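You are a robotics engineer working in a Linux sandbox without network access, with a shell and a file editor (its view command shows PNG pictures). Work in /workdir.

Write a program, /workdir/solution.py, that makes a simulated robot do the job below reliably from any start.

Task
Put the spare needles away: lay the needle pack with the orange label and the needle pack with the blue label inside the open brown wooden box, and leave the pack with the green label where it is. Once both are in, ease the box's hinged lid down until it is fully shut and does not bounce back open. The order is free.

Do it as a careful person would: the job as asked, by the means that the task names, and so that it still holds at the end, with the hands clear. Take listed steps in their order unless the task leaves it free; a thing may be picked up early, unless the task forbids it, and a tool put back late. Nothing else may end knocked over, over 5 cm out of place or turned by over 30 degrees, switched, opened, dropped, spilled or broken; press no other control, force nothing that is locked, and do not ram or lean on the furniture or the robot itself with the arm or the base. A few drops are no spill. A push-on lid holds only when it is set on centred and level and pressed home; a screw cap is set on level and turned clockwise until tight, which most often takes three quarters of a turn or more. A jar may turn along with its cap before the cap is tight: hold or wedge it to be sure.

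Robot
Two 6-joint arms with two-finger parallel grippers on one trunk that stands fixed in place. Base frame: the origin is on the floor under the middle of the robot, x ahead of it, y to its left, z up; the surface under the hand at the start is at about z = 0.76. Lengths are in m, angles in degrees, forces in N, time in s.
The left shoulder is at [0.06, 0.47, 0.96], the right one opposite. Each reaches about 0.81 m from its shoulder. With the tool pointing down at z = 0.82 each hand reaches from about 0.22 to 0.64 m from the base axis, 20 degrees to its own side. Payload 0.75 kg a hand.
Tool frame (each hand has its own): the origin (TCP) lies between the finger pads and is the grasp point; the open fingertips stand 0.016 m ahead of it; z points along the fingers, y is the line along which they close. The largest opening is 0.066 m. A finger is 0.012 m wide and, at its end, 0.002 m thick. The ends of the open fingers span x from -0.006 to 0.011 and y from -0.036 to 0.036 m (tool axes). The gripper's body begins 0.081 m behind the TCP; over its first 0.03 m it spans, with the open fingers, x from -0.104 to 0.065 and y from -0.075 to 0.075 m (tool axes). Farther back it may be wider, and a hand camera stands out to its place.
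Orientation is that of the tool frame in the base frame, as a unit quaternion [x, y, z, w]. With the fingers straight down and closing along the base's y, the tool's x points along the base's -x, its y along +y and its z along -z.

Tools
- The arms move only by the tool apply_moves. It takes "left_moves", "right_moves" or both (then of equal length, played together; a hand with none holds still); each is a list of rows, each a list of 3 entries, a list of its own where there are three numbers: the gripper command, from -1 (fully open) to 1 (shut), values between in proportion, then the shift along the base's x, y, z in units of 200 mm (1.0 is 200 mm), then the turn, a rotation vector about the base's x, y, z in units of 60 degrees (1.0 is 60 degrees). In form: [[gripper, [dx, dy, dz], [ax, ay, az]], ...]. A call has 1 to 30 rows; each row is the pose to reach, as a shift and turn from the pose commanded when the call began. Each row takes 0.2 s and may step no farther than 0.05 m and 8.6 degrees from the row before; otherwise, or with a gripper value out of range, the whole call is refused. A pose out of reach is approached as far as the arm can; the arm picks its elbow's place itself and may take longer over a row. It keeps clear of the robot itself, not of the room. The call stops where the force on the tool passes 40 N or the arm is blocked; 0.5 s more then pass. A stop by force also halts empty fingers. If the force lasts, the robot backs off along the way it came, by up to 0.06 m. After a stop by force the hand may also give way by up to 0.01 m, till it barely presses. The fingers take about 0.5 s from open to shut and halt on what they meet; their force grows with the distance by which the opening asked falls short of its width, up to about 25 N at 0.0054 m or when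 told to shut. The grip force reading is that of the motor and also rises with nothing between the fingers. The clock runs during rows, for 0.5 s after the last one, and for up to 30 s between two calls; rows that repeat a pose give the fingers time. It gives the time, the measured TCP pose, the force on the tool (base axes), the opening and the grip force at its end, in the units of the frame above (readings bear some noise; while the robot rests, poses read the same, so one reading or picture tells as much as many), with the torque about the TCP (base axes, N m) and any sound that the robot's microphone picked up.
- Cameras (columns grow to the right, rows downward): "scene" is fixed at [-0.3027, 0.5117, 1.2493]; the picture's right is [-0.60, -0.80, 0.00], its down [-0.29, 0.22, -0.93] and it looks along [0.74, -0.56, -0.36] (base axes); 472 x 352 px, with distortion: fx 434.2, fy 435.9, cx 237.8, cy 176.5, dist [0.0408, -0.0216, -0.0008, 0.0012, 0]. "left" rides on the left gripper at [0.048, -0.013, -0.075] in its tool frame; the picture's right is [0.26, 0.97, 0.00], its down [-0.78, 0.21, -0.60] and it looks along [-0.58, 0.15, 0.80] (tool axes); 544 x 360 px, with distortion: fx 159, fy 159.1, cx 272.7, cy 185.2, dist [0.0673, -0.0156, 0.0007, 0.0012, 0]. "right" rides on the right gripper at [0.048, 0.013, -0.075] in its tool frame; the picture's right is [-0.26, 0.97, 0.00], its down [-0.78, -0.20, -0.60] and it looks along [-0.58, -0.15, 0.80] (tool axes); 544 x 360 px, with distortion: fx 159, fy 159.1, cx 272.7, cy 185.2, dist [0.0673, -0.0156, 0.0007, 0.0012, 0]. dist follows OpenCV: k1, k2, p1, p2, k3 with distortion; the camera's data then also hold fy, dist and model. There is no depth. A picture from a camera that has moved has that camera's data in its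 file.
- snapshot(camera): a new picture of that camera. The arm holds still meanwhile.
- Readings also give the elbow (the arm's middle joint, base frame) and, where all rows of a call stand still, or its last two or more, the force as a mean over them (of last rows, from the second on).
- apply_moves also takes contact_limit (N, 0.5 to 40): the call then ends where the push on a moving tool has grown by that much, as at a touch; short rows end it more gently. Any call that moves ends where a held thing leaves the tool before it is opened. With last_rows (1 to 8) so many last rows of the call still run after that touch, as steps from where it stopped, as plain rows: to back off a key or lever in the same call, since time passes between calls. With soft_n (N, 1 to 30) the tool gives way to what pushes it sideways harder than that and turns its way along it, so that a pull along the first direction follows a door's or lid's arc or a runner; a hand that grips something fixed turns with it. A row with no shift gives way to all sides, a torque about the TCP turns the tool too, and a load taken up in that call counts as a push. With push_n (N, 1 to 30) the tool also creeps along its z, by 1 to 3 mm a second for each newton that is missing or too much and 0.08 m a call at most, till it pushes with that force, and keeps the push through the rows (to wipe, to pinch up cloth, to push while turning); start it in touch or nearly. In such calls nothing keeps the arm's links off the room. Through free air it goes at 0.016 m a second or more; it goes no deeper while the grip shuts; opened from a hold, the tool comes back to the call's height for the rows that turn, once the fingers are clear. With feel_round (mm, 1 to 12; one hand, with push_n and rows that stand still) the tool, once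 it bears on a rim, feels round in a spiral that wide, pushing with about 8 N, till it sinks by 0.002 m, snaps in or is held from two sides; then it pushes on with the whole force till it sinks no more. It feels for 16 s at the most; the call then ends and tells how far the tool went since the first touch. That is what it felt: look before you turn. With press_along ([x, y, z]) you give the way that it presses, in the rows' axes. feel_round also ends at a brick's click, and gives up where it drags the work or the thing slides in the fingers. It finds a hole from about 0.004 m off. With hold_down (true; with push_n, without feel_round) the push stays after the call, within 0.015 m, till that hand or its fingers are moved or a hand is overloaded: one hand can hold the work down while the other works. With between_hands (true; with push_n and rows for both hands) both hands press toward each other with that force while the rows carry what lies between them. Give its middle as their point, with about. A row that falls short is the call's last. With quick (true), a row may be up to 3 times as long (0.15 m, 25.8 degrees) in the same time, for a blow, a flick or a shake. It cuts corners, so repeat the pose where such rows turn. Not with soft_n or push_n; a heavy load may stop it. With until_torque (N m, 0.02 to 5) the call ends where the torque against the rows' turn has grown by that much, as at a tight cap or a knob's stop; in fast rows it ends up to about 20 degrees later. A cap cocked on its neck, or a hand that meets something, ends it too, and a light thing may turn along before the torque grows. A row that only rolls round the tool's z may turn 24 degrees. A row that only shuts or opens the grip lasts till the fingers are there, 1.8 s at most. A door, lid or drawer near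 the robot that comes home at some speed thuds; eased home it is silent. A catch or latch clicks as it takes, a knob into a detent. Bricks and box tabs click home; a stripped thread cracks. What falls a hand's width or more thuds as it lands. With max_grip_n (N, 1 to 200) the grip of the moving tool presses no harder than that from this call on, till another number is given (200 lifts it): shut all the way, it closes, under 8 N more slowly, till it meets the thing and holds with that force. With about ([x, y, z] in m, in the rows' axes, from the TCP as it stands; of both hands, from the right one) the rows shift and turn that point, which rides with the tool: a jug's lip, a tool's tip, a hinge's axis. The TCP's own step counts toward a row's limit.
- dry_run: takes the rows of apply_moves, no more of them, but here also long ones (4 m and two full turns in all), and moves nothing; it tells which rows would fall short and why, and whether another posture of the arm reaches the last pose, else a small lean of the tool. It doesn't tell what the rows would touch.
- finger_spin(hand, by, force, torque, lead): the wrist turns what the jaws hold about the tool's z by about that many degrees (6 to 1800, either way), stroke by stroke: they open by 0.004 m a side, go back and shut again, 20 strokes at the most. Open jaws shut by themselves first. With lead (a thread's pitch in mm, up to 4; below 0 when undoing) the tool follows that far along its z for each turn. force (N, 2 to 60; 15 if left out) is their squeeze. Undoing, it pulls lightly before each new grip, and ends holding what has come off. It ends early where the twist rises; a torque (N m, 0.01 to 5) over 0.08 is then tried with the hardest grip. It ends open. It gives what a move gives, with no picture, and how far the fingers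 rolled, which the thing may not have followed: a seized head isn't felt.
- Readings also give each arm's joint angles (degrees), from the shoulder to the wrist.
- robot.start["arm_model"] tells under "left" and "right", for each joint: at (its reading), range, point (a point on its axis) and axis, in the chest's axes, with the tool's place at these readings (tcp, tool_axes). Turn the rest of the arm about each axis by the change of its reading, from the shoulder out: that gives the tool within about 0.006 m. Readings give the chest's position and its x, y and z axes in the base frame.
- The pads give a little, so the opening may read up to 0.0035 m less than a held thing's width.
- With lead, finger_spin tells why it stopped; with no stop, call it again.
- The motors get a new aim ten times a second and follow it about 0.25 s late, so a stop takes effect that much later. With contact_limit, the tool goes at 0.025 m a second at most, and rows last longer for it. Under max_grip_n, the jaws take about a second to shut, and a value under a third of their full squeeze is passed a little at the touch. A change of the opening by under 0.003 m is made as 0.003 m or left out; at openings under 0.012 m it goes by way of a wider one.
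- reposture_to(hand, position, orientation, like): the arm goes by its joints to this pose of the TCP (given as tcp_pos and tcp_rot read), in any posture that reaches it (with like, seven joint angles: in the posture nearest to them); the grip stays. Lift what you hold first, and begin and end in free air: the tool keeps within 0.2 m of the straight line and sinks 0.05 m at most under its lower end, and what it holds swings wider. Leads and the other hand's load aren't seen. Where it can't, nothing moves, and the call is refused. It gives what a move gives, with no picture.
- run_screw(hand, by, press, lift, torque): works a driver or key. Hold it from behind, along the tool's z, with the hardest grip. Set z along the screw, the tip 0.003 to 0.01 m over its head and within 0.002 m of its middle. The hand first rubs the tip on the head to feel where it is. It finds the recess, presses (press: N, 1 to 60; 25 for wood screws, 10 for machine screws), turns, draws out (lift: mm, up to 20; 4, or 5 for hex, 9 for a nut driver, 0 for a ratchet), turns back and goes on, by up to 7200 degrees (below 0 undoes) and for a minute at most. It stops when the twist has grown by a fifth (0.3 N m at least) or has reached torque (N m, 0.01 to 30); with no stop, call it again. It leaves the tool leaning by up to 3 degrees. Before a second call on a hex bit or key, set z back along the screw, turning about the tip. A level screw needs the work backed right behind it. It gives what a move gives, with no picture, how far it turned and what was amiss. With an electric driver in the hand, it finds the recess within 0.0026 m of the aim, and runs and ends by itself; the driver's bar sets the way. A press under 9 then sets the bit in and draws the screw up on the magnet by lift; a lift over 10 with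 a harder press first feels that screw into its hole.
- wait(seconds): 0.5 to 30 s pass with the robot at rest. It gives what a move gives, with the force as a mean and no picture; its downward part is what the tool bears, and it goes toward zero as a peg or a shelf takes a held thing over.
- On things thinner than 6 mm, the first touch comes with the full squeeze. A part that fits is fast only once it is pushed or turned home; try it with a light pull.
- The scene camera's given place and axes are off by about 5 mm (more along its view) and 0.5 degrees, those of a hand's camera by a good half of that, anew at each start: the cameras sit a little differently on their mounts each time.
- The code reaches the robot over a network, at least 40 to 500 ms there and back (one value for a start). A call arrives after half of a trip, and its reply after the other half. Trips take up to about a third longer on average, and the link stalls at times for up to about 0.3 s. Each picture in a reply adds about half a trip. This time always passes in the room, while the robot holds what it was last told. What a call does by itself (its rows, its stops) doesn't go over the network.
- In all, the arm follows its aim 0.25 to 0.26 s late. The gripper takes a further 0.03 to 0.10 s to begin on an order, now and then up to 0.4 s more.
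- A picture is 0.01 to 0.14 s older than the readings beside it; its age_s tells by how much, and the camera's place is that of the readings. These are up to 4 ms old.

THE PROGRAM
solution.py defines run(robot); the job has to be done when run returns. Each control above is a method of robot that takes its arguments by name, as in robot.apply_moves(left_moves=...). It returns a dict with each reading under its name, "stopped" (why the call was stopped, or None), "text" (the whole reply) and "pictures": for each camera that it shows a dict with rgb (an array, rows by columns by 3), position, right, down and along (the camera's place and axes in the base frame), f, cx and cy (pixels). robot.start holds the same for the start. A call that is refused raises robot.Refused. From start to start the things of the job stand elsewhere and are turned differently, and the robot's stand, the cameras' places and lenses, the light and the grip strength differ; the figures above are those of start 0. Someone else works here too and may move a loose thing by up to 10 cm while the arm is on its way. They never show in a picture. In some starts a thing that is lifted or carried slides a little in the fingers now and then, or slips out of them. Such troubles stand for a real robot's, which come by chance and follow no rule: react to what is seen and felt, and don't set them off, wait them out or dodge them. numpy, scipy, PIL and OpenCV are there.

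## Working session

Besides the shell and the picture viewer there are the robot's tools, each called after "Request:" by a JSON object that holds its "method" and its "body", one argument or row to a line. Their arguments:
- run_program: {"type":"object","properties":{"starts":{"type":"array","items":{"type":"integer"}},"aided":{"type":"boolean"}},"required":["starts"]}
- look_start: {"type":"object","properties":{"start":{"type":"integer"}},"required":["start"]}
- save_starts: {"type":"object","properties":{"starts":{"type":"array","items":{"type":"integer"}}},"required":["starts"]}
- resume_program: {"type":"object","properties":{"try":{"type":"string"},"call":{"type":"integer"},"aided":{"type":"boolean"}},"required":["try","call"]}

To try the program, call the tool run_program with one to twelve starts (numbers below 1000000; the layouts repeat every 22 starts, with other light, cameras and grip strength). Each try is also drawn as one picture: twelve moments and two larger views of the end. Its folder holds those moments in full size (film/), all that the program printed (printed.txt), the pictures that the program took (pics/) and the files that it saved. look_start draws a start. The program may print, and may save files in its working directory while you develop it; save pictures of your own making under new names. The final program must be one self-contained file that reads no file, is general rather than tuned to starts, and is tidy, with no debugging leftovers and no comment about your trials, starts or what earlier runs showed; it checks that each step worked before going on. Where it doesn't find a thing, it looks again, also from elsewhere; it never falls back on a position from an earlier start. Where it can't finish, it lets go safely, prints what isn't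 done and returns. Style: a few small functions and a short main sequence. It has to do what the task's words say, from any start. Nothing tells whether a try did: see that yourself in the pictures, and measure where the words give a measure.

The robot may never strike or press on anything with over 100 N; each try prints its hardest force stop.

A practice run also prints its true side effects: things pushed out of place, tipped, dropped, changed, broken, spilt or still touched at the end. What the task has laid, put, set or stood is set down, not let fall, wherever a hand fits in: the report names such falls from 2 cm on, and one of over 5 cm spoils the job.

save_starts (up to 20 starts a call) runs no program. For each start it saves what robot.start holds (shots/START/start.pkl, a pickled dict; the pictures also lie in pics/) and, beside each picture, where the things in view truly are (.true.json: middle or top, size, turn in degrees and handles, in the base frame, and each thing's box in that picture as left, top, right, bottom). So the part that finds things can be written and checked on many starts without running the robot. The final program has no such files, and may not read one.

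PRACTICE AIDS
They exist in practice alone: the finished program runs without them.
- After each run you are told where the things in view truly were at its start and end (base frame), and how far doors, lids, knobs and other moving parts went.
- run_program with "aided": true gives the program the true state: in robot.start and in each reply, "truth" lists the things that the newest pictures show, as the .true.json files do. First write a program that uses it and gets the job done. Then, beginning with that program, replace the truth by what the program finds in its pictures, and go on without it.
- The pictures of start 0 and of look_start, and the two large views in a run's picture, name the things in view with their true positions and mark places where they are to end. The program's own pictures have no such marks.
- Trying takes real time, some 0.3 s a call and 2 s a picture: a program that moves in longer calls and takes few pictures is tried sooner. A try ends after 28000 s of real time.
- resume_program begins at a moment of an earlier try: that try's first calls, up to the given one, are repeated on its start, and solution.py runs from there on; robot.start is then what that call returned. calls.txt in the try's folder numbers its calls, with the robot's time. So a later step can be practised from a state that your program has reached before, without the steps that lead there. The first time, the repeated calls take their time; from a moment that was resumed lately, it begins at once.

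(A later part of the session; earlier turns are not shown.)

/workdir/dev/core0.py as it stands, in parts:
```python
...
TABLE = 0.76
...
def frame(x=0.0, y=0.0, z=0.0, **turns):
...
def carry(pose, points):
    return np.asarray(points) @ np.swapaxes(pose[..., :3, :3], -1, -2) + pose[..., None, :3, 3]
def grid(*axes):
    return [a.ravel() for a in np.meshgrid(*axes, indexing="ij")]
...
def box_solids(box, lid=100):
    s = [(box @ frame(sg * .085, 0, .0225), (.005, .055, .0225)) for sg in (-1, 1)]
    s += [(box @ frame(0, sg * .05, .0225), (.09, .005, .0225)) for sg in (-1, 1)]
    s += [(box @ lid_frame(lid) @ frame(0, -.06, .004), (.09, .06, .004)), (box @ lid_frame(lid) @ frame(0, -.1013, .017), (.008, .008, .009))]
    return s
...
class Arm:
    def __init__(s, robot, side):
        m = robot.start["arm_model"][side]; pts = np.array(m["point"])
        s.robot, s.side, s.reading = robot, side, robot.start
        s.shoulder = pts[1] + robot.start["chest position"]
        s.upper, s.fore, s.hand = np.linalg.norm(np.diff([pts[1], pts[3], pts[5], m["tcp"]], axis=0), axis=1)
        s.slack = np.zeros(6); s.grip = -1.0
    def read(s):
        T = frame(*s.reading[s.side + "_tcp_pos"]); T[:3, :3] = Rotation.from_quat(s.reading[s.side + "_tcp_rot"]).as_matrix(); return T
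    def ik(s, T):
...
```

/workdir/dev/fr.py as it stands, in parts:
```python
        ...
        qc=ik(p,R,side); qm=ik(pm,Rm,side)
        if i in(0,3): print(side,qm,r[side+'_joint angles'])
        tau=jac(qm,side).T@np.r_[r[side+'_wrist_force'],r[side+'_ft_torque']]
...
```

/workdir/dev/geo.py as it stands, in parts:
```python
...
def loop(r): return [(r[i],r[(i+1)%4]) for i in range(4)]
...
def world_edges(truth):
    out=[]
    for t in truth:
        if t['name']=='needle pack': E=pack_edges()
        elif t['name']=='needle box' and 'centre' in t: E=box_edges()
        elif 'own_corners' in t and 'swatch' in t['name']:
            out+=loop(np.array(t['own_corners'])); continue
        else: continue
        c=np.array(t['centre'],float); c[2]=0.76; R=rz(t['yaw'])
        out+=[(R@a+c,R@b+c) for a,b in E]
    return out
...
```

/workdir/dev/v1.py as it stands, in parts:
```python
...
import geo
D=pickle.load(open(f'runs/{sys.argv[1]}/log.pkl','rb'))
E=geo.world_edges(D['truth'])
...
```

View /workdir/dev/a.png

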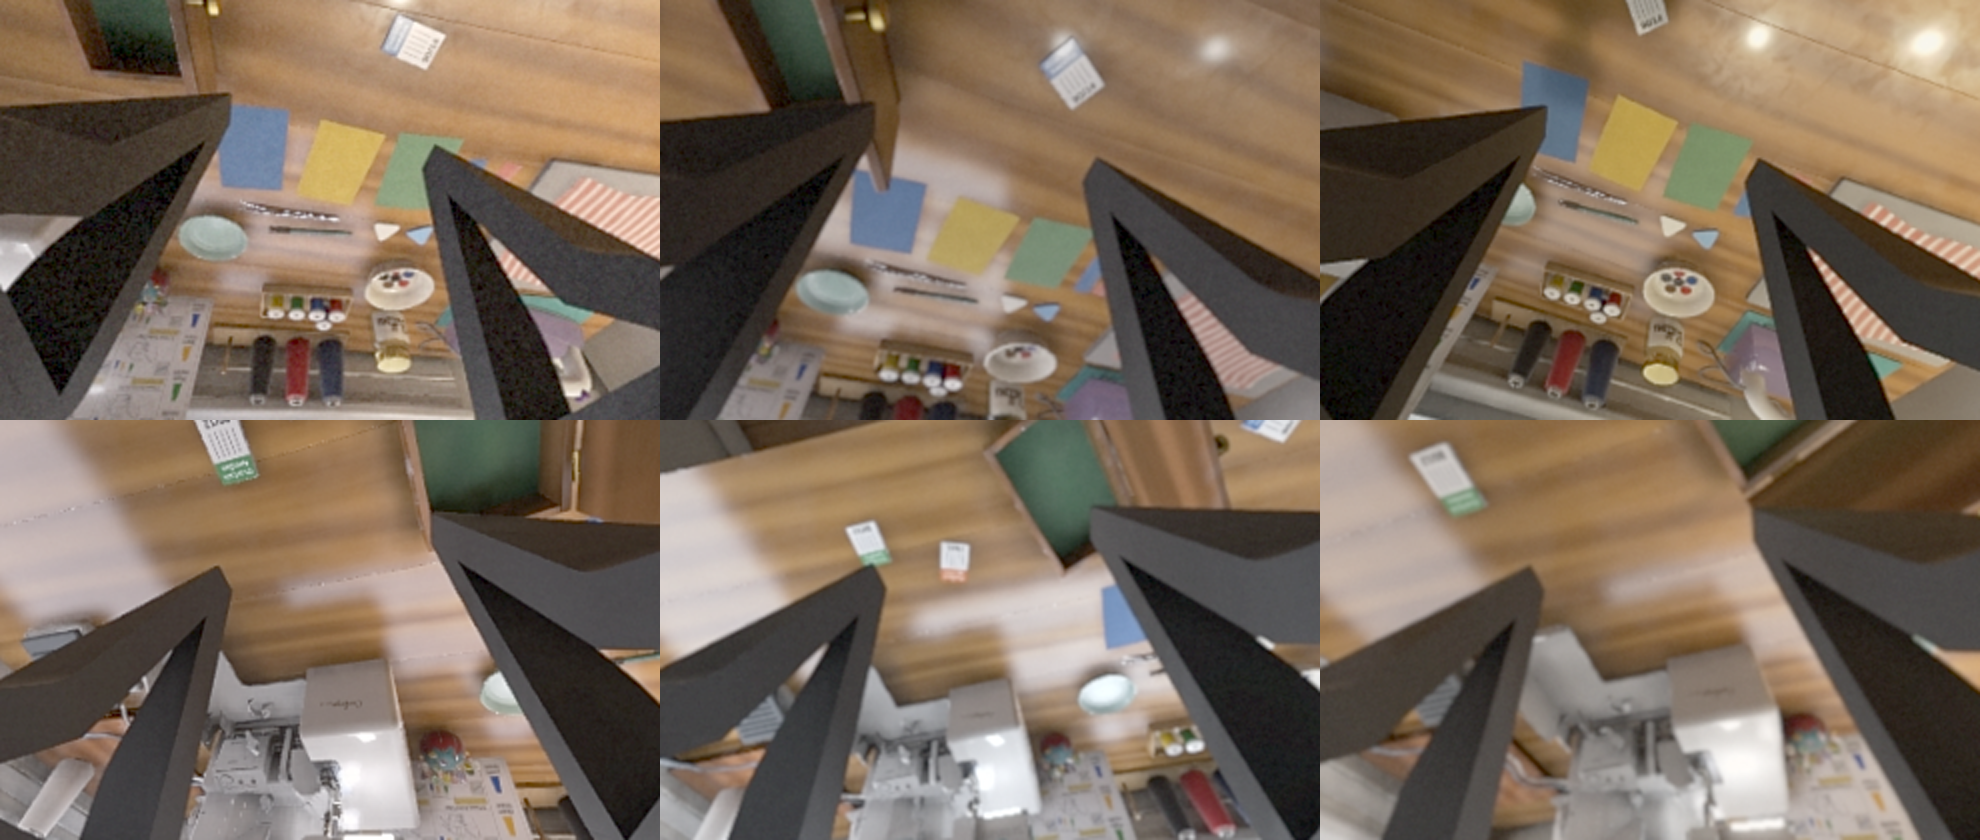

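```bash
cd /workdir && cat > dev/vis0.py <<'EOF'
from core0 import *
from scipy.ndimage import gaussian_filter1d
inv=np.linalg.inv
def spin(v):
    T=np.eye(4); T[:3,:3]=Rotation.from_rotvec(v,degrees=True).as_matrix(); return T
class Picture:
    def __init__(s, shot):
        s.rgb = shot["rgb"].astype(np.float32)
        s.pose = frame(*shot["position"])
        s.pose[:3, :3] = Rotation.from_matrix(np.transpose([shot["right"], shot["down"], shot["along"]])).as_matrix()
        s.focal, s.centre, s.dist = np.array([shot["f"], shot["fy"]]), np.array([shot["cx"], shot["cy"]]), shot["dist"]
    def pixels(s, points):
        xy = points[..., :2] / np.maximum(points[..., 2:], 1e-3)
        r2 = np.minimum((xy ** 2).sum(-1, keepdims=True), 4.5)
        k1, k2, p1, p2, k3 = s.dist
        bent = xy * (1 + k1 * r2 + k2 * r2 ** 2 + 2 * np.clip(xy @ [[p2], [p1]], -.01, .01)) + r2 * [p2, p1]
        return bent * s.focal + s.centre
    def inside(s, uv):
        return ((uv > 1) & (uv < np.array(s.rgb.shape[1::-1]) - 2)).all(-1)
    def sample(s, uv):
        flat = uv.reshape(-1, uv.shape[-2], 2).astype(np.float32)
        return cv2.remap(s.rgb, flat, None, cv2.INTER_CUBIC, borderMode=cv2.BORDER_REPLICATE).reshape(uv.shape[:-1] + (3,))
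def blocked(eye, points, solids):
    hit = np.zeros(points.shape[:-1], bool)
    for pose, half in solids:
        start, ray = (eye - pose[:3, 3]) @ pose[:3, :3], (points - eye) @ pose[:3, :3] + 1e-9
        ends = (np.multiply.outer([-1, 1], np.subtract(half, .0004)) - start) / ray[..., None, :]
        hit |= np.maximum(ends.min(-2).max(-1), 0) < np.minimum(ends.max(-2).min(-1), 1)
    return hit
STEP=.5
def fit_edges(pic, edges, place, mean, cov, seen, sign=None, rounds=(2.5,1.2,.6), N=16, dbg=None):
    rng = np.random.default_rng(0)
    points = np.linspace(edges[:, 0], edges[:, 1], N + 2, axis=1)[:, 1:-1]
    root = np.linalg.cholesky(cov); n = len(mean); z = np.zeros(n); spread = np.eye(n)
    steps = np.arange(-40, 40.1, STEP)
    for blur in rounds:
        uv = pic.pixels(carry(place(mean + root @ z), points))
        along = np.gradient(uv, axis=1); length = np.linalg.norm(along, axis=-1) + 1e-9
        normal = along[..., ::-1] * [1, -1] / length[..., None]
        weight = np.minimum(length / 3, 2) * pic.inside(uv) * seen(place(mean + root @ z), points)
        J = np.stack([((pic.pixels(carry(place(mean + root @ (z + d)), points)) - uv) * normal).sum(-1) / .01 for d in np.eye(n) * .01], -1)
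        strip = pic.sample(uv[..., None, :] + steps[:, None] * normal[..., None, :])
        strip = gaussian_filter1d(strip, .8, axis=1)
        slope = gaussian_filter1d(strip, 1.2, axis=2, order=1) / STEP / (gaussian_filter1d(strip.mean(-1, keepdims=True), 4, axis=2) + 10)
        g = np.linalg.norm(slope, axis=-1)
        if sign is not None:
            g = np.where(sign.any(-1)[:, None, None], np.maximum((slope * sign[:, None, None]).sum(-1), 0), g)
        r = g / (gaussian_filter1d(g, 6, axis=2) + .06) / 2
        keep = weight > .05
        r, J, w = r[keep], J[keep], weight[keep]
        shift = np.zeros(n); rows = np.arange(len(w))
        for k in range(7):
            soft = gaussian_filter1d(r, blur * .75 ** k / STEP, axis=1)
            tries = shift + rng.normal(size=(1500, n)) @ spread.T
            at = np.clip((tries @ J.T - steps[0]) / STEP, 0, len(steps) - 1.001); i = at.astype(int); f = at - i
            score = (soft[rows, i] * (1 - f) + soft[rows, i + 1] * f) @ w - .5 * ((z + tries) ** 2).sum(1)
            best = tries[np.argsort(-score)[:60]]
            spread = np.linalg.cholesky(1.5 * np.cov(best.T) + 1e-8 * np.eye(n)); shift = best.mean(0)
        z = z + shift
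        at = np.clip(np.rint((J @ shift - steps[0]) / STEP).astype(int), 0, len(steps) - 1); got = r[rows, at]
        post = inv(np.eye(n) + (J.T * w * got) @ J / 1.5 ** 2)
        spread = np.linalg.cholesky(post) * 4
    if dbg is not None: dbg.update(uv=uv[keep], normal=normal[keep], r=r, w=w, off=J @ shift, keep=keep, got=got, z=z)
    return mean + root @ z, root @ post @ root.T, (got @ w) / (w.sum() + 1e-9), w.sum()
def finger_edges(gap, p):
    out=[]
    for s in (-1,1):
        P=np.array([[p[0],gap/2+p[1],-.02],[p[2],gap/2+p[3],p[4]],[p[5],gap/2,p[6]],[p[7],gap/2,-.02]])*[1,s,1]
        if s<0: P=P[::-1]
        out+=[P[i:i+2] for i in range(3)]
    return np.array(out)
def read(reading, side):
    T = frame(*reading[side + "_tcp_pos"]); T[:3, :3] = Rotation.from_quat(reading[side + "_tcp_rot"]).as_matrix(); return T
def show(pic, T, edges, im=None, sc=1, col=(0,255,255), seen=None):
    if im is None: im=cv2.resize((255*(pic.rgb[:,:,::-1]/255.)**.7).astype(np.uint8),None,fx=sc,fy=sc,interpolation=cv2.INTER_CUBIC)
    P=np.linspace(edges[:,0],edges[:,1],24,axis=1); uv=pic.pixels(carry(T,P)); ok=pic.inside(uv)
    if seen is not None: ok&=seen(T,P)
    for u in (uv[ok]+.5)*sc-.5: cv2.circle(im,tuple(np.int32(u*16)),8,col,-1,cv2.LINE_AA,4)
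    return im
EOF
cat > dev/v3.py <<'EOF'
from vis0 import *
import geo
from scipy.optimize import least_squares
p=np.array([.02,.004,.007,0.0,.016,-.003,.016,-.013])
data=[]
for s in range(40):
    st=pickle.load(open(f'shots/{s}/start.pkl','rb'))
    for side in('left','right'):
        pic=Picture(st['pictures'][side]); data.append((s,side,pic,inv(read(st,side))@pic.pose,st[side+'_finger_gap']))
# initial from hand-measured pixels of start 0, right
s,side,pic,M,gap=data[1]
def r0(p):
    E=finger_edges(gap,p); uv=pic.pixels(carry(inv(M),E)); out=[uv[0,1]-[216,175.5],uv[1,1]-[209.5,163.5],uv[3,1]-[313,136.5],uv[4,1]-[315,153]]
    for e,q in((0,(191,279)),(2,(130,202.5)),(3,(430,145)),(5,(376.5,279))):
        d=uv[e,1]-uv[e,0]; d/=np.linalg.norm(d); out.append([d[0]*(q[1]-uv[e,0,1])-d[1]*(q[0]-uv[e,0,0])])
    return np.r_[np.concatenate(out),(p[[4,6]]-.016)*5000]
p=least_squares(r0,p).x; print(np.round(p*1000,1))
sign=-np.ones((6,3))/3**.5
for it in range(3):
    obs=[];X=[]
    for s,side,pic,M,gap in data:
        place=lambda x:inv(frame(*x[:3])@M@spin(x[3:]))
        d={}; x,P,q,n=fit_edges(pic,finger_edges(gap,p),place,np.zeros(6),np.diag([.004]*3+[.3]*3)**2,lambda T,P:True,sign=-sign if it<0 else SG*sign if (SG:=-1) else None,dbg=d)
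        X.append(np.r_[x[:3]*1000,x[3:],q])
        c=np.rint(d['off']/STEP).astype(int)+80; idx=c[:,None]+np.arange(-5,6); rr=np.take_along_axis(d['r'],idx.clip(0,160),1)**4
        t=((idx-80)*STEP*rr).sum(1)/(rr.sum(1)+1e-9); obs.append((d['uv']+t[:,None]*d['normal'],d['normal'],d['keep'],np.sqrt(d['w']*rr.max(1)**.25),x))
    X=np.array(X); print(it,np.round(X[0::2].mean(0),2),np.round(X[1::2].mean(0),2),np.round(X.std(0),2))
    def res(v):
        p=v[:8]; out=[]
        for k,((s,side,pic,M,gap),(uv,nr,keep,w,x)) in enumerate(zip(data,obs)):
            x=v[8+6*k:14+6*k]; E=finger_edges(gap,p); P=np.linspace(E[:,0],E[:,1],18,axis=1)[:,1:-1]
            out+=[((pic.pixels(carry(inv(frame(*x[:3])@M@spin(x[3:])),P))[keep]-uv)*nr).sum(1)*w,x/([.003]*3+[.3]*3)]
        return out
    v=np.r_[p,np.concatenate([o[4] for o in obs])]
    import scipy.sparse as sp
    L=[len(a)+len(b) for a,b in zip(res(v)[0::2],res(v)[1::2])]
    S=sp.hstack([np.ones((sum(L),8)),sp.block_diag([np.ones((l,6)) for l in L])])
    r=least_squares(lambda v:np.concatenate(res(v)),v,jac_sparsity=S,loss='soft_l1',x_scale='jac',max_nfev=30); p=r.x[:8]; print(np.round(p*1000,2),np.sqrt(np.mean(r.fun**2)))
print(np.round(X[np.argsort(X[:,6])[:8]],2)); print(np.round(np.abs(X).max(0),2))
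ims=[]
for k in list(np.argsort(X[:,6])[:4])+[4,1]:
    s,side,pic,M,gap=data[k]; x=obs[k][4]
    ims.append(show(pic,inv(frame(*x[:3])@M@spin(x[3:])),finger_edges(gap,p),sc=2)[200:560,220:880])
cv2.imwrite('dev/a.png',geo.grid(ims,3))
EOF
time python3 dev/v3.py
```

```text
[22.   1.9 11.5 -1.6 15.8  1.5 15.9 -5. ]
0 [-0.4   0.15  1.25  0.01 -0.04 -0.02  0.29] [ 0.76 -1.11  0.63  0.02  0.01  0.03  0.29] [3.84 4.01 3.   0.08 0.07 0.13 0.07]
[22.23 -0.29  9.84 -0.48 18.39  1.07 15.63 -5.2 ] 0.6551203635051529
1 [ 0.27 -0.32  1.13 -0.01 -0.04 -0.06  0.3 ] [ 0.96 -0.8  -0.16 -0.04  0.01  0.03  0.3 ] [4.01 4.02 2.82 0.09 0.09 0.15 0.08]
[21.65 -1.51  8.06  0.4  20.78  0.15 16.34 -6.09] 0.6123073231049015
2 [-0.13 -0.03  0.54 -0.02 -0.04 -0.06  0.31] [ 0.6  -0.93  0.   -0.03  0.01  0.02  0.32] [4.06 4.35 3.79 0.08 0.09 0.14 0.08]
[21.34 -2.2   7.49  0.6  21.45 -0.3  17.59 -6.85] 0.5950727075462888
[[-2.000e+00  1.005e+01  1.100e-01  1.000e-02  1.100e-01 -1.000e-02
   1.800e-01]
 [-1.017e+01 -1.900e-01  5.700e-01 -6.000e-02 -5.000e-02 -2.000e-02
   1.900e-01]
 [-3.610e+00 -7.900e-01  8.800e-01  5.000e-02  2.000e-02 -2.000e-02
   2.000e-01]
 [-3.110e+00 -4.740e+00  5.200e-01 -4.000e-02 -9.000e-02  4.000e-02
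   2.000e-01]
 [-2.590e+00  5.650e+00  3.380e+00  6.000e-02  9.000e-02  2.000e-02
   2.100e-01]
 [-4.150e+00 -1.570e+00 -2.350e+00 -6.000e-02  5.000e-02  4.000e-02
   2.100e-01]
 [-3.010e+00 -1.430e+00 -6.100e-01 -1.000e-02  2.000e-02 -3.000e-02
   2.200e-01]
 [-6.120e+00 -2.720e+00 -7.590e+00 -5.000e-02 -5.000e-02  7.000e-02
   2.200e-01]]
[10.17 11.36  9.17  0.24  0.31  0.44  0.57]
real	0m18.222s
user	0m30.022s
sys	0m2.734s
```

View /workdir/dev/a.png

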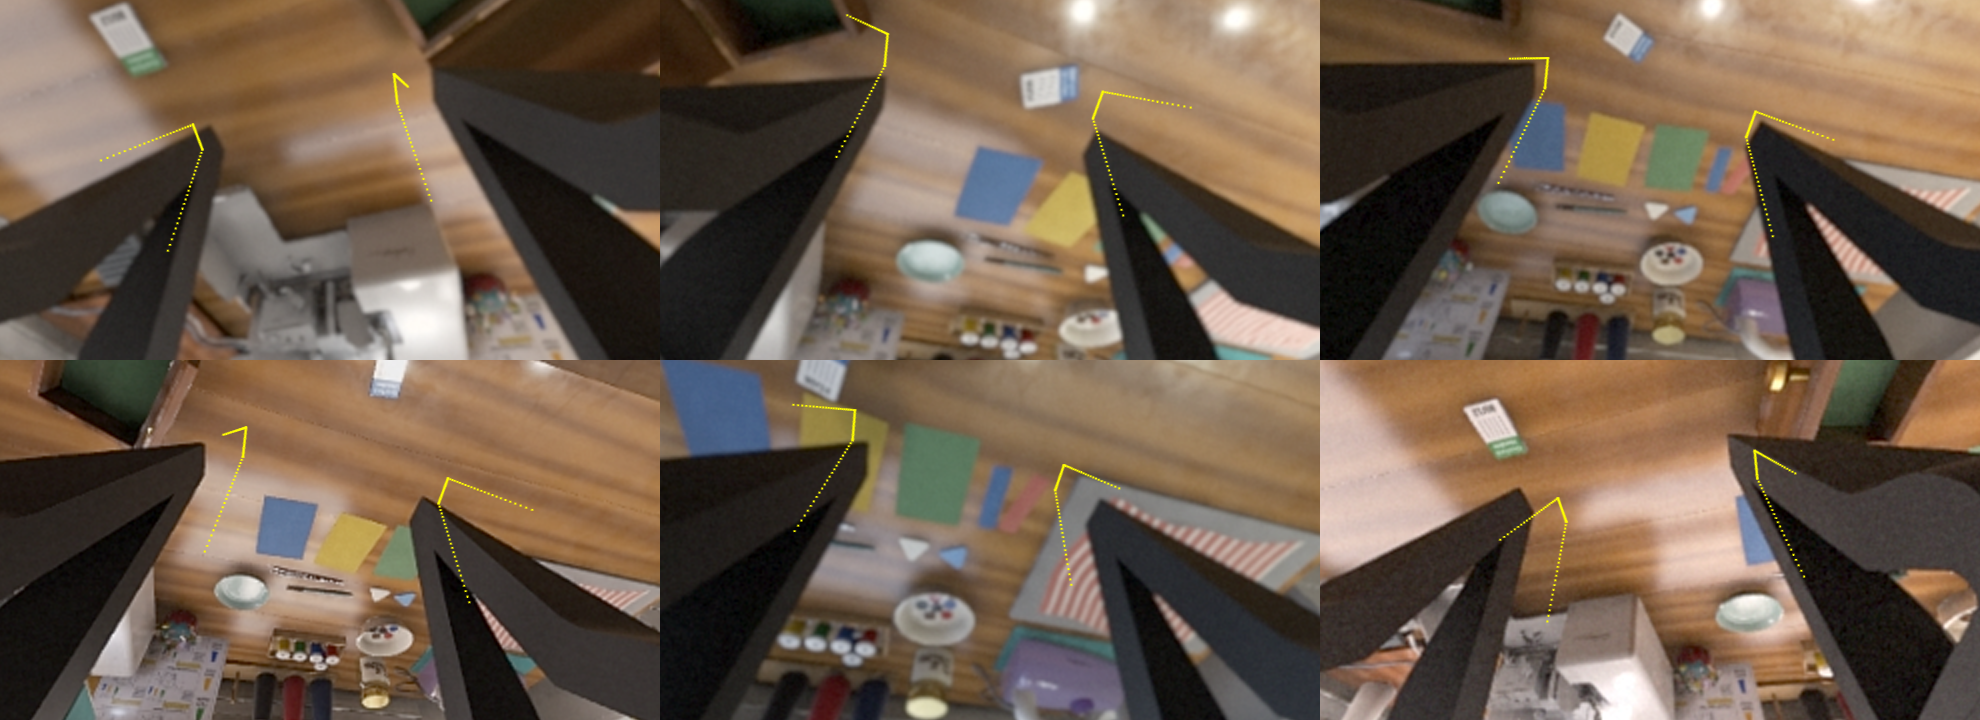

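```bash
cd /workdir && sed -i 's/sign=-sign if it<0 else SG\*sign if (SG:=-1) else None/sign=sign/; s/^p=np.array(\[.02,.004/np.set_printoptions(suppress=True,linewidth=160)\np=np.array([.02,.012/; s/return np.r_\[np.concatenate(out),(p\[\[4,6\]\]-.016)\*5000\]/return np.r_[np.concatenate(out),(p[[4,6]]-.016)*5000,(p[1]-.012)*500]/' dev/v3.py && time python3 dev/v3.py
```

```text
[20.6  6.2 11.5 -1.5 15.8  1.5 15.9 -5. ]
0 [ 1.68  1.05  1.02  0.31 -0.12 -0.38  1.16] [ 1.62 -0.45 -1.07  0.22  0.18  0.42  1.09] [1.65 2.17 3.5  0.14 0.19 0.47 0.16]
[18.09  8.66 10.07 -1.07 13.27 -1.1  14.53 -7.11] 0.43424981499795184
1 [-0.11  1.1   1.38  0.14 -0.19 -0.33  1.29] [-0.02 -0.21 -1.37  0.09  0.22  0.44  1.21] [1.68 2.13 3.41 0.11 0.23 0.46 0.2 ]
[18.09  9.19 10.22 -1.09 13.2  -1.1  15.9  -7.29] 0.42185997481062015
2 [-0.06  0.97  1.66  0.13 -0.19 -0.38  1.29] [-0.05 -0.28 -0.67  0.07  0.26  0.42  1.22] [1.69 2.03 3.32 0.11 0.25 0.46 0.21]
[18.1   9.29 10.16 -1.03 13.48 -1.11 16.15 -7.36] 0.4297487642127935
[[ 0.97 -5.15  5.86  0.01  0.14 -0.66  0.82]
 [-3.04 -0.07  3.67  0.02  0.09  0.49  0.84]
 [ 1.66  0.12 -3.93  0.14  0.07  0.43  0.92]
 [ 0.9  -4.07 -3.2   0.21 -0.3  -0.53  0.92]
 [-1.2  -0.82 -0.05 -0.    0.1   0.28  0.93]
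 [-1.16  0.95  1.04 -0.08 -0.08 -0.41  0.95]
 [ 2.    2.9  -0.33  0.1   0.18  0.4   0.96]
 [-0.96 -0.96 -1.16 -0.08  0.15  0.45  0.98]]
[ 4.82  5.37 11.31  0.44  0.6   0.78  1.69]
real	0m18.776s
user	0m30.203s
sys	0m2.465s
```

View /workdir/dev/a.png

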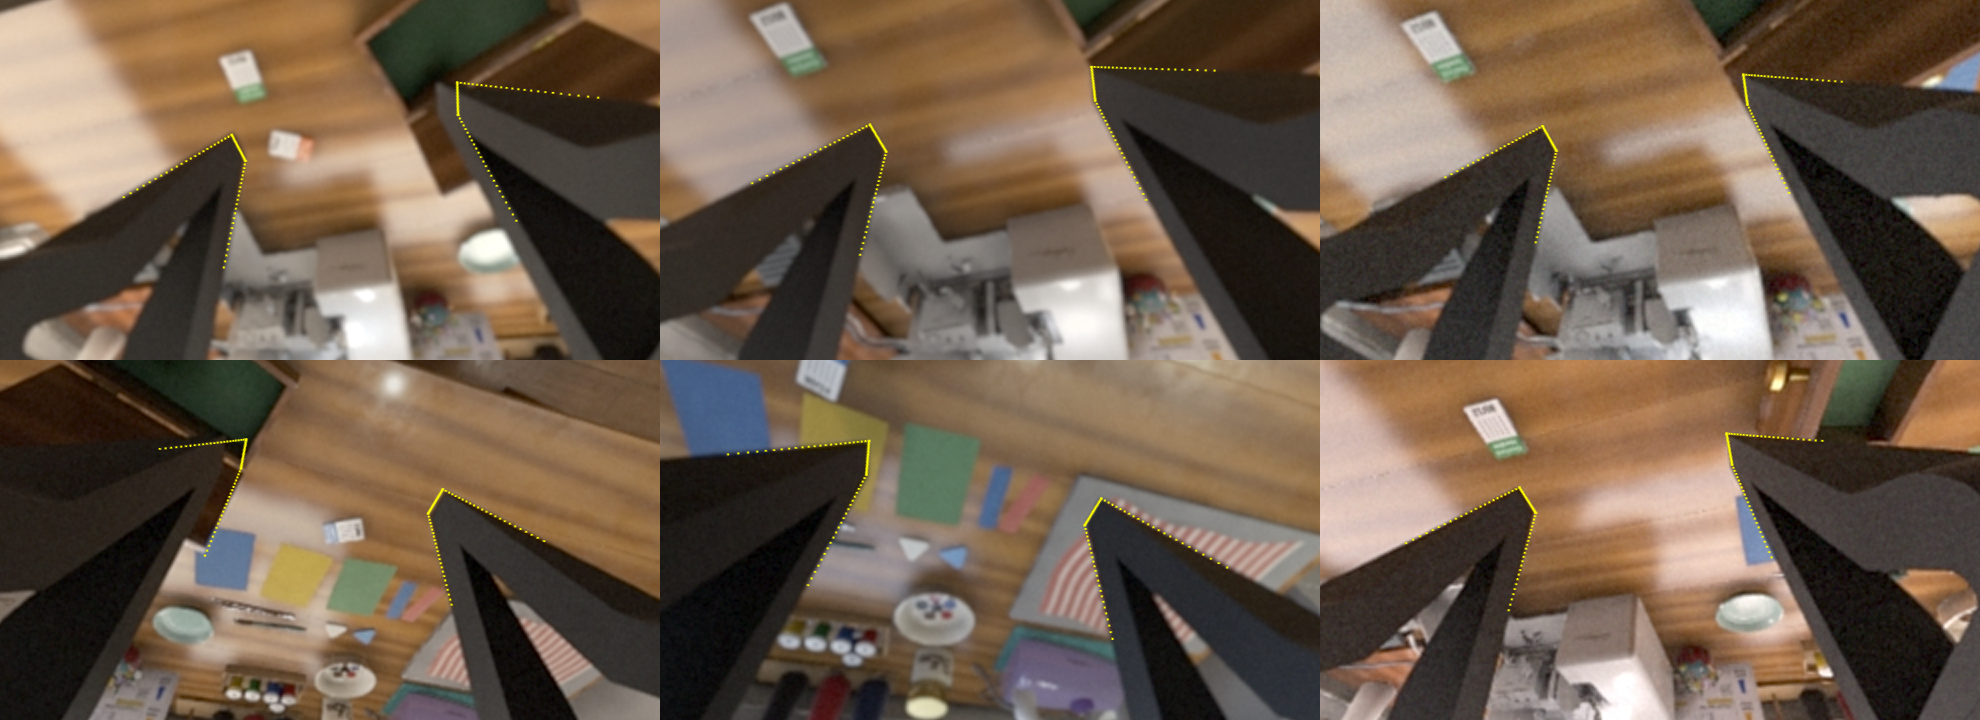

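```bash
cd /workdir && cat >> dev/vis0.py <<'EOF'
FP=np.array([18.1,9.3,10.2,-1.0,13.5,-1.1,16.2,-7.4])/1000
def block_edges(pose, half):
    corners = np.transpose(grid([-1, 1], [-1, 1], [-1, 1])) * half
    return carry(pose, corners[[(i, i + b) for i in range(8) for b in (1, 2, 4) if not i & b]])
def behind_fingers(eye, points, gap):
    E = finger_edges(gap + .001, FP) - eye
    n = np.cross(E[:, 0], E[:, 1]); n /= np.linalg.norm(n, axis=1, keepdims=True)
    ray = points - eye; ray /= np.linalg.norm(ray, axis=-1, keepdims=True)
    return (ray @ n.T > -.02).reshape(ray.shape[:-1] + (2, 3)).all(-1).any(-1)
def fit_mount(pic, M, gap):
    place=lambda x:inv(frame(*x[:3])@M@spin(x[3:]))
    x,P,q,n=fit_edges(pic,finger_edges(gap,FP),place,np.zeros(6),np.diag([.003,.003,.004]+[.3]*3)**2,lambda T,P:True,sign=-np.ones((6,3))/3**.5)
    return x,q
def box_edges(lid=100):
    return np.vstack([block_edges(frame(z=.0225),(.09,.055,.0225)),block_edges(frame(z=.0255),(.08,.045,.0195)),block_edges(*box_solids(np.eye(4),lid)[4])])
def pack_edges():
    return np.vstack([block_edges(frame(z=.003),(.018,.028,.003)),[[[-.018,.0085,.006],[.018,.0085,.006]]]])
EOF
cat > dev/v4.py <<'EOF'
import sys
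from vis0 import *
import geo
np.set_printoptions(suppress=True,linewidth=160,precision=1)
D=pickle.load(open(f'runs/{sys.argv[1]}/log.pkl','rb'))
E=[];sol=[]
for t in D['truth']:
    if t['name']=='needle pack':
        T=frame(*t['centre'][:2],TABLE,rz=t['yaw']); E.append(carry(T,pack_edges())); sol.append((T@frame(z=.003),(.018,.028,.003)))
    elif t['name']=='needle box' and 'centre' in t:
        T=frame(*t['centre'][:2],TABLE,rz=t['yaw']); E.append(carry(T,box_edges())); sol+=box_solids(T)[:5]+[(T@frame(z=.003),(.09,.055,.003))]
    elif 'swatch' in t['name']: E.append(np.array(geo.loop(np.array(t['own_corners']))))
E=np.vstack(E); ims=[]; out=[]
for side in('left','right'):
    Ls=[L for L in D['log'] if L['side']==side]
    fits=[fit_mount(p:=Picture(L['pic']),inv(read(L['reading'],side))@p.pose,L['reading'][side+'_finger_gap']) for L in Ls]
    X=np.array([f[0] for f in fits]); m=np.median(X,0); print(side,'mount',m*[1000,1000,1000,1,1,1],'sd',X.std(0)[:3]*1000)
    prev=np.zeros(6)
    for L in Ls:
        pic=Picture(L['pic']); T=read(L['reading'],side); M=frame(*m[:3])@inv(T)@pic.pose@spin(m[3:]); gap=L['reading'][side+'_finger_gap']
        hand=lambda x:frame(*(T[:3,3]+x[:3]))@spin(x[3:])@frame(*-T[:3,3])@T
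        place=lambda x:inv(hand(x)@M)
        seen=lambda C,P:~blocked(inv(C)[:3,3],P,sol)&~behind_fingers(M[:3,3],carry(M@C,P),gap)&(carry(C,P)[...,2]>.02)
        x,P,q,n=fit_edges(pic,E,place,np.zeros(6),np.diag([.006]*3+[3]*3)**2,seen,rounds=(4,2,1,.6))
        q6=np.array(L['reading'][side+'_joint angles'])
        print(f"{side[0]} {L['tag']:9s}",x*[1000,1000,1000,1,1,1],'tool',x[3:]@T[:3,:3],f'q={q:.2f} n={n:.0f}',np.round(q6[[0,1,3,4,5,6]]).astype(int))
        out.append((side,L['tag'],T,q6,x,P,q,M))
        im=show(pic,place(x),E,seen=seen); cv2.putText(im,side+' '+L['tag'],(45,350),0,.6,(0,255,255),2); ims.append(im[:,40:-40])
pickle.dump(out,open(f'runs/{sys.argv[1]}/fit.pkl','wb'))
cv2.imwrite('dev/a.png',geo.grid(ims[:24],4))
EOF
time python3 dev/v4.py 007_start4
```

```text
left mount [ 0.1  1.7  7.   0.2 -0.1 -0.3] sd [0.6 0.3 0.4]
l survey1   [ 0.8 -0.7  2.2 -1.5  0.7  3.3] tool [ 1.5  0.7 -3.3] q=0.61 n=341 [47  8 82  0 91 47]
l park      [-4.6 -3.4 -3.5 -1.7 -1.5  4. ] tool [ 1.6 -1.6 -4. ] q=0.62 n=261 [  9 -16 108   1  88   9]
l pack.11   [-5.5 -2.9  3.2 -1.3 -0.1  4.9] tool [-0.9 -1.2 -4.8] q=0.63 n=389 [ 46  20  96   2  64 -75]
l pack.035  [ -7.9 -12.   -2.7  -1.4   0.4   4.8] tool [-0.4 -1.4 -4.8] q=0.63 n=264 [ 46  28 101   0  52 -75]
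l knob.1    [ 0.3  1.3  2.9 -2.5  1.8  3.9] tool [ 0.4 -1.5 -4.7] q=0.66 n=126 [ 57  11  92   5  49 -13]
l knob.05   [ 7.1  3.9  5.4 -1.8  4.9  1.9] tool [ 3.5  0.1 -4.3] q=0.56 n=219 [ 56  14  96   9  40 -17]
l free      [ 4.4 -6.9 -5.3  1.6  1.5  1.4] tool [-2.2 -0.2 -1.3] q=0.38 n=174 [38 19 76 -2 87 88]
l free      [ 2.5  0.9  1.1 -2.1  0.3  3.4] tool [ 1.6 -1.5 -3.3] q=0.48 n=437 [ 36  19  76   1  85 -14]
l free      [-1.4 -2.  -0.6 -2.6  0.5  3.7] tool [ 0.9  0.6 -4.5] q=0.68 n=88 [ 49  16  88 -21  62  56]
l free      [-3.5  0.9  3.2 -2.6  0.5  2.5] tool [ 1.3 -0.2 -3.4] q=0.62 n=190 [ 52  25  71 -24  69  21]
right mount [-3.  -1.   1.9 -0.   0.2  0.5] sd [0.4 0.3 0.5]
r survey1   [18.7 -9.8 10.1  7.   6.5  0.4] tool [-7.1  6.5 -0.4] q=0.43 n=437 [47  7 83  0 90 47]
r park      [-11.4  13.9  -0.2   4.   -2.8   1.1] tool [-4.  -2.8 -1.2] q=0.47 n=416 [ 10 -16 108   0  88  10]
r pack.11   [-2.7  1.6  2.4  4.4  1.1 -0.5] tool [-3.8  2.5  0.5] q=0.60 n=161 [33 24 91 -1 66 52]
r pack.035  [-0.6  1.3  0.4  2.7  1.1 -1.4] tool [-2.2  1.9  1.4] q=0.78 n=204 [33 31 95  0 54 52]
r pack.11   [ 4.2 -4.9  9.   1.9  2.2 -0.2] tool [-2.1 -0.5  1.9] q=0.54 n=147 [66 51 51 -5 39  9]
r pack.035  [ 5.  -4.7  8.9  1.8  2.  -1.4] tool [-1.2 -0.5  2.8] q=0.50 n=154 [ 66  57  55 -10  28  14]
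r lay.15    [-5.4  4.1  2.3  3.3  2.6  1.4] tool [-1.1  4.1 -1.4] q=0.55 n=330 [51 38 53 -3 90 89]
r lay.075   [-4.8  2.7  0.4  3.2  1.5  0.3] tool [-1.6  3.1 -0.3] q=0.42 n=466 [49 41 67  0 73 88]
r knob.1    [-3.6 -0.9 -0.4  2.   4.6  2.6] tool [ 2.9  4.4 -2. ] q=0.66 n=284 [ 69  42  36 -20  98 132]
r knob.05   [-4.1 -0.9  0.5  2.2  4.9  1.5] tool [ 3.3  4.3 -1.1] q=0.62 n=353 [ 68  41  51 -18  86 136]
r free      [-7.6  5.7  1.9  4.9  0.9  0.8] tool [-3.8 -3.1 -1.2] q=0.49 n=450 [ 36  21  74   1  89 -13]
r free      [-2.8 -1.3 -0.5 -1.9  3.4 -0.9] tool [3.9 0.8 0.7] q=0.40 n=26 [38 20 75 -2 87 88]
r free      [-3.7  0.7  2.   2.2  2.5  0.8] tool [-2.3  2.5  0.2] q=0.77 n=222 [ 49  15  88 -20  62  56]
r free      [ 1.5  1.5 12.   4.3 -0.3 -0.2] tool [-2.9 -3.2  0.1] q=0.73 n=110 [ 35  24  74  25  66 -15]
real	0m8.690s
user	0m16.613s
sys	0m0.387s
```

View /workdir/dev/a.png

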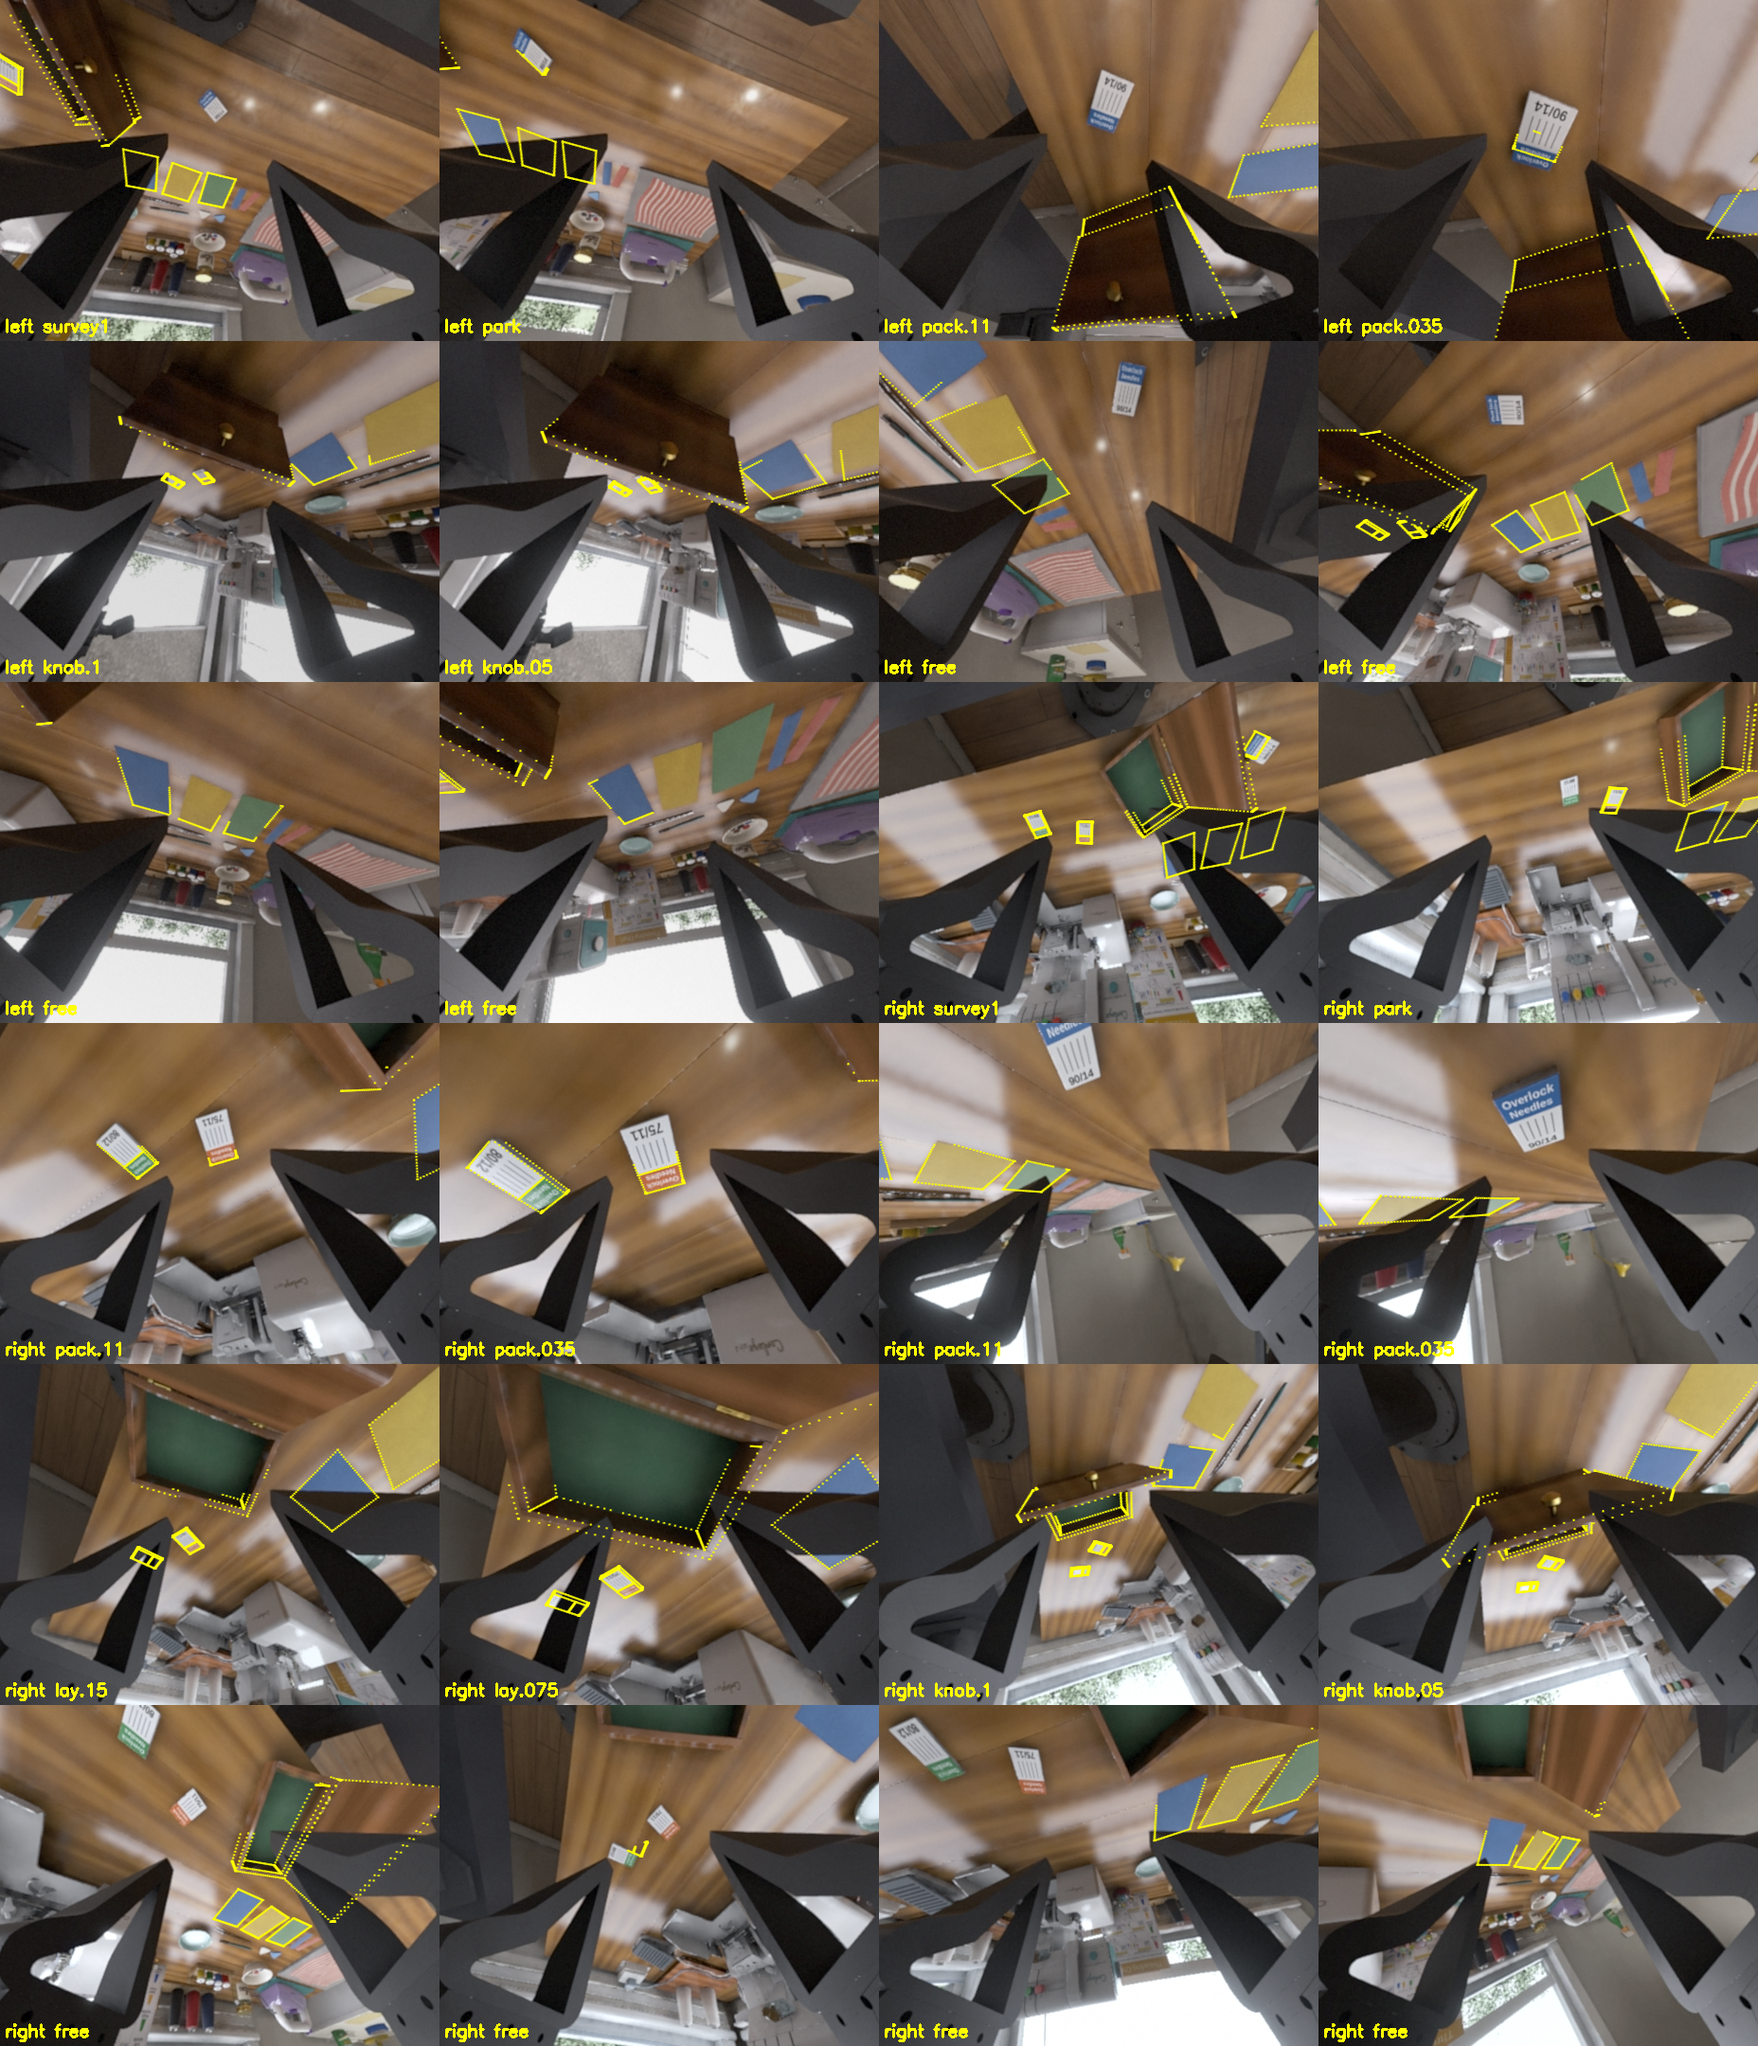

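```bash
cd /workdir && sed -i 's/return (ray @ n.T > -.02)/return (ray @ n.T < .02)/' dev/vis0.py && sed -i 's/geo.grid(ims\[:24\],4)/cv2.resize(geo.grid([i[:250] for i in ims[:24]],4),None,fx=1,fy=1)/; s/(45,350)/(45,240)/' dev/v4.py && python3 dev/v4.py 007_start4
```

```text
left mount [ 0.1  1.7  7.   0.2 -0.1 -0.3] sd [0.6 0.3 0.4]
l survey1   [-0.1 -1.5  1.1 -1.5  0.6  3.5] tool [ 1.5  0.6 -3.5] q=0.67 n=396 [47  8 82  0 91 47]
l park      [-4.8 -2.7 -1.3 -1.5 -1.5  4. ] tool [ 1.5 -1.6 -4. ] q=0.84 n=210 [  9 -16 108   1  88   9]
l pack.11   [-1.5 -0.2  1.3 -2.1  0.3  4.2] tool [-0.9 -2.1 -4.1] q=0.74 n=394 [ 46  20  96   2  64 -75]
l pack.035  [-1.7  0.4  1.1 -1.8 -0.4  4.6] tool [-1.2 -1.3 -4.6] q=0.80 n=275 [ 46  28 101   0  52 -75]
l knob.1    [-0.3  2.5  4.1 -2.6  1.9  3.7] tool [ 0.6 -1.5 -4.6] q=0.62 n=438 [ 57  11  92   5  49 -13]
l knob.05   [ 0.8  2.6  4.6 -2.2  1.9  3.9] tool [ 0.2 -1.3 -4.7] q=0.68 n=367 [ 56  14  96   9  40 -17]
l free      [ 0.5  0.1  0.8 -1.8  0.4  3.6] tool [ 0.7  1.8 -3.6] q=0.75 n=261 [38 19 76 -2 87 88]
l free      [-0.3 -1.5  1.5 -1.8 -0.1  3.6] tool [ 1.1 -1.5 -3.6] q=0.76 n=292 [ 36  19  76   1  85 -14]
l free      [-1.4 -2.4  0.5 -2.5  0.7  3.7] tool [ 0.7  0.8 -4.4] q=0.72 n=203 [ 49  16  88 -21  62  56]
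l free      [-2.1 -0.6 -0.9 -3.   0.4  2.9] tool [ 1.4 -0.4 -3.9] q=0.63 n=396 [ 52  25  71 -24  69  21]
right mount [-3.  -1.   1.9 -0.   0.2  0.5] sd [0.4 0.3 0.5]
r survey1   [-4.5  6.5  3.6  3.9  2.7  1.7] tool [-3.9  2.7 -1.7] q=0.64 n=516 [47  7 83  0 90 47]
r park      [-7.9 14.7  6.6  3.4 -1.8  1. ] tool [-3.4 -1.8 -1. ] q=0.59 n=444 [ 10 -16 108   0  88  10]
r pack.11   [-1.9  1.   2.3  4.6  1.5 -0.4] tool [-3.9  3.   0.4] q=0.72 n=288 [33 24 91 -1 66 52]
r pack.035  [-0.5  1.1  0.3  2.8  1.4 -1.4] tool [-2.2  2.2  1.5] q=0.85 n=267 [33 31 95  0 54 52]
r pack.11   [ 2.1 -3.5  6.1  1.9  1.5 -0.6] tool [-1.4 -0.9  1.8] q=0.73 n=224 [66 51 51 -5 39  9]
r pack.035  [ 4.3 -6.1  7.1  1.9  1.6 -1. ] tool [-1.1 -0.8  2.2] q=0.72 n=219 [ 66  57  55 -10  28  14]
r lay.15    [-4.  -0.9 -0.4  4.3  2.7  1.7] tool [-1.8  4.8 -1.7] q=0.52 n=628 [51 38 53 -3 90 89]
r lay.075   [-6.3  3.2  0.5  3.2  0.6 -0.1] tool [-2.1  2.5 -0. ] q=0.44 n=479 [49 41 67  0 73 88]
r knob.1    [-3.6 -1.2 -1.   2.   4.5  2.6] tool [ 2.9  4.3 -2.1] q=0.66 n=441 [ 69  42  36 -20  98 132]
r knob.05   [-4.3 -0.9  0.3  2.1  4.8  1.5] tool [ 3.3  4.2 -1.2] q=0.68 n=374 [ 68  41  51 -18  86 136]
r free      [-5.9  5.3  4.4  4.6  1.   1.1] tool [-3.7 -2.8 -1.5] q=0.63 n=541 [ 36  21  74   1  89 -13]
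r free      [-13.7  14.    0.5   1.9  -0.3   1.4] tool [-1.6  1.2 -1.4] q=0.65 n=298 [38 20 75 -2 87 88]
r free      [-4.5  0.4  0.4  2.6  2.9  0.4] tool [-2.6  2.8  0.7] q=0.69 n=589 [ 49  15  88 -20  62  56]
r free      [-7.2  1.1 13.3  3.9 -1.6 -0.5] tool [-1.7 -3.9 -0.3] q=0.54 n=338 [ 35  24  74  25  66 -15]
```

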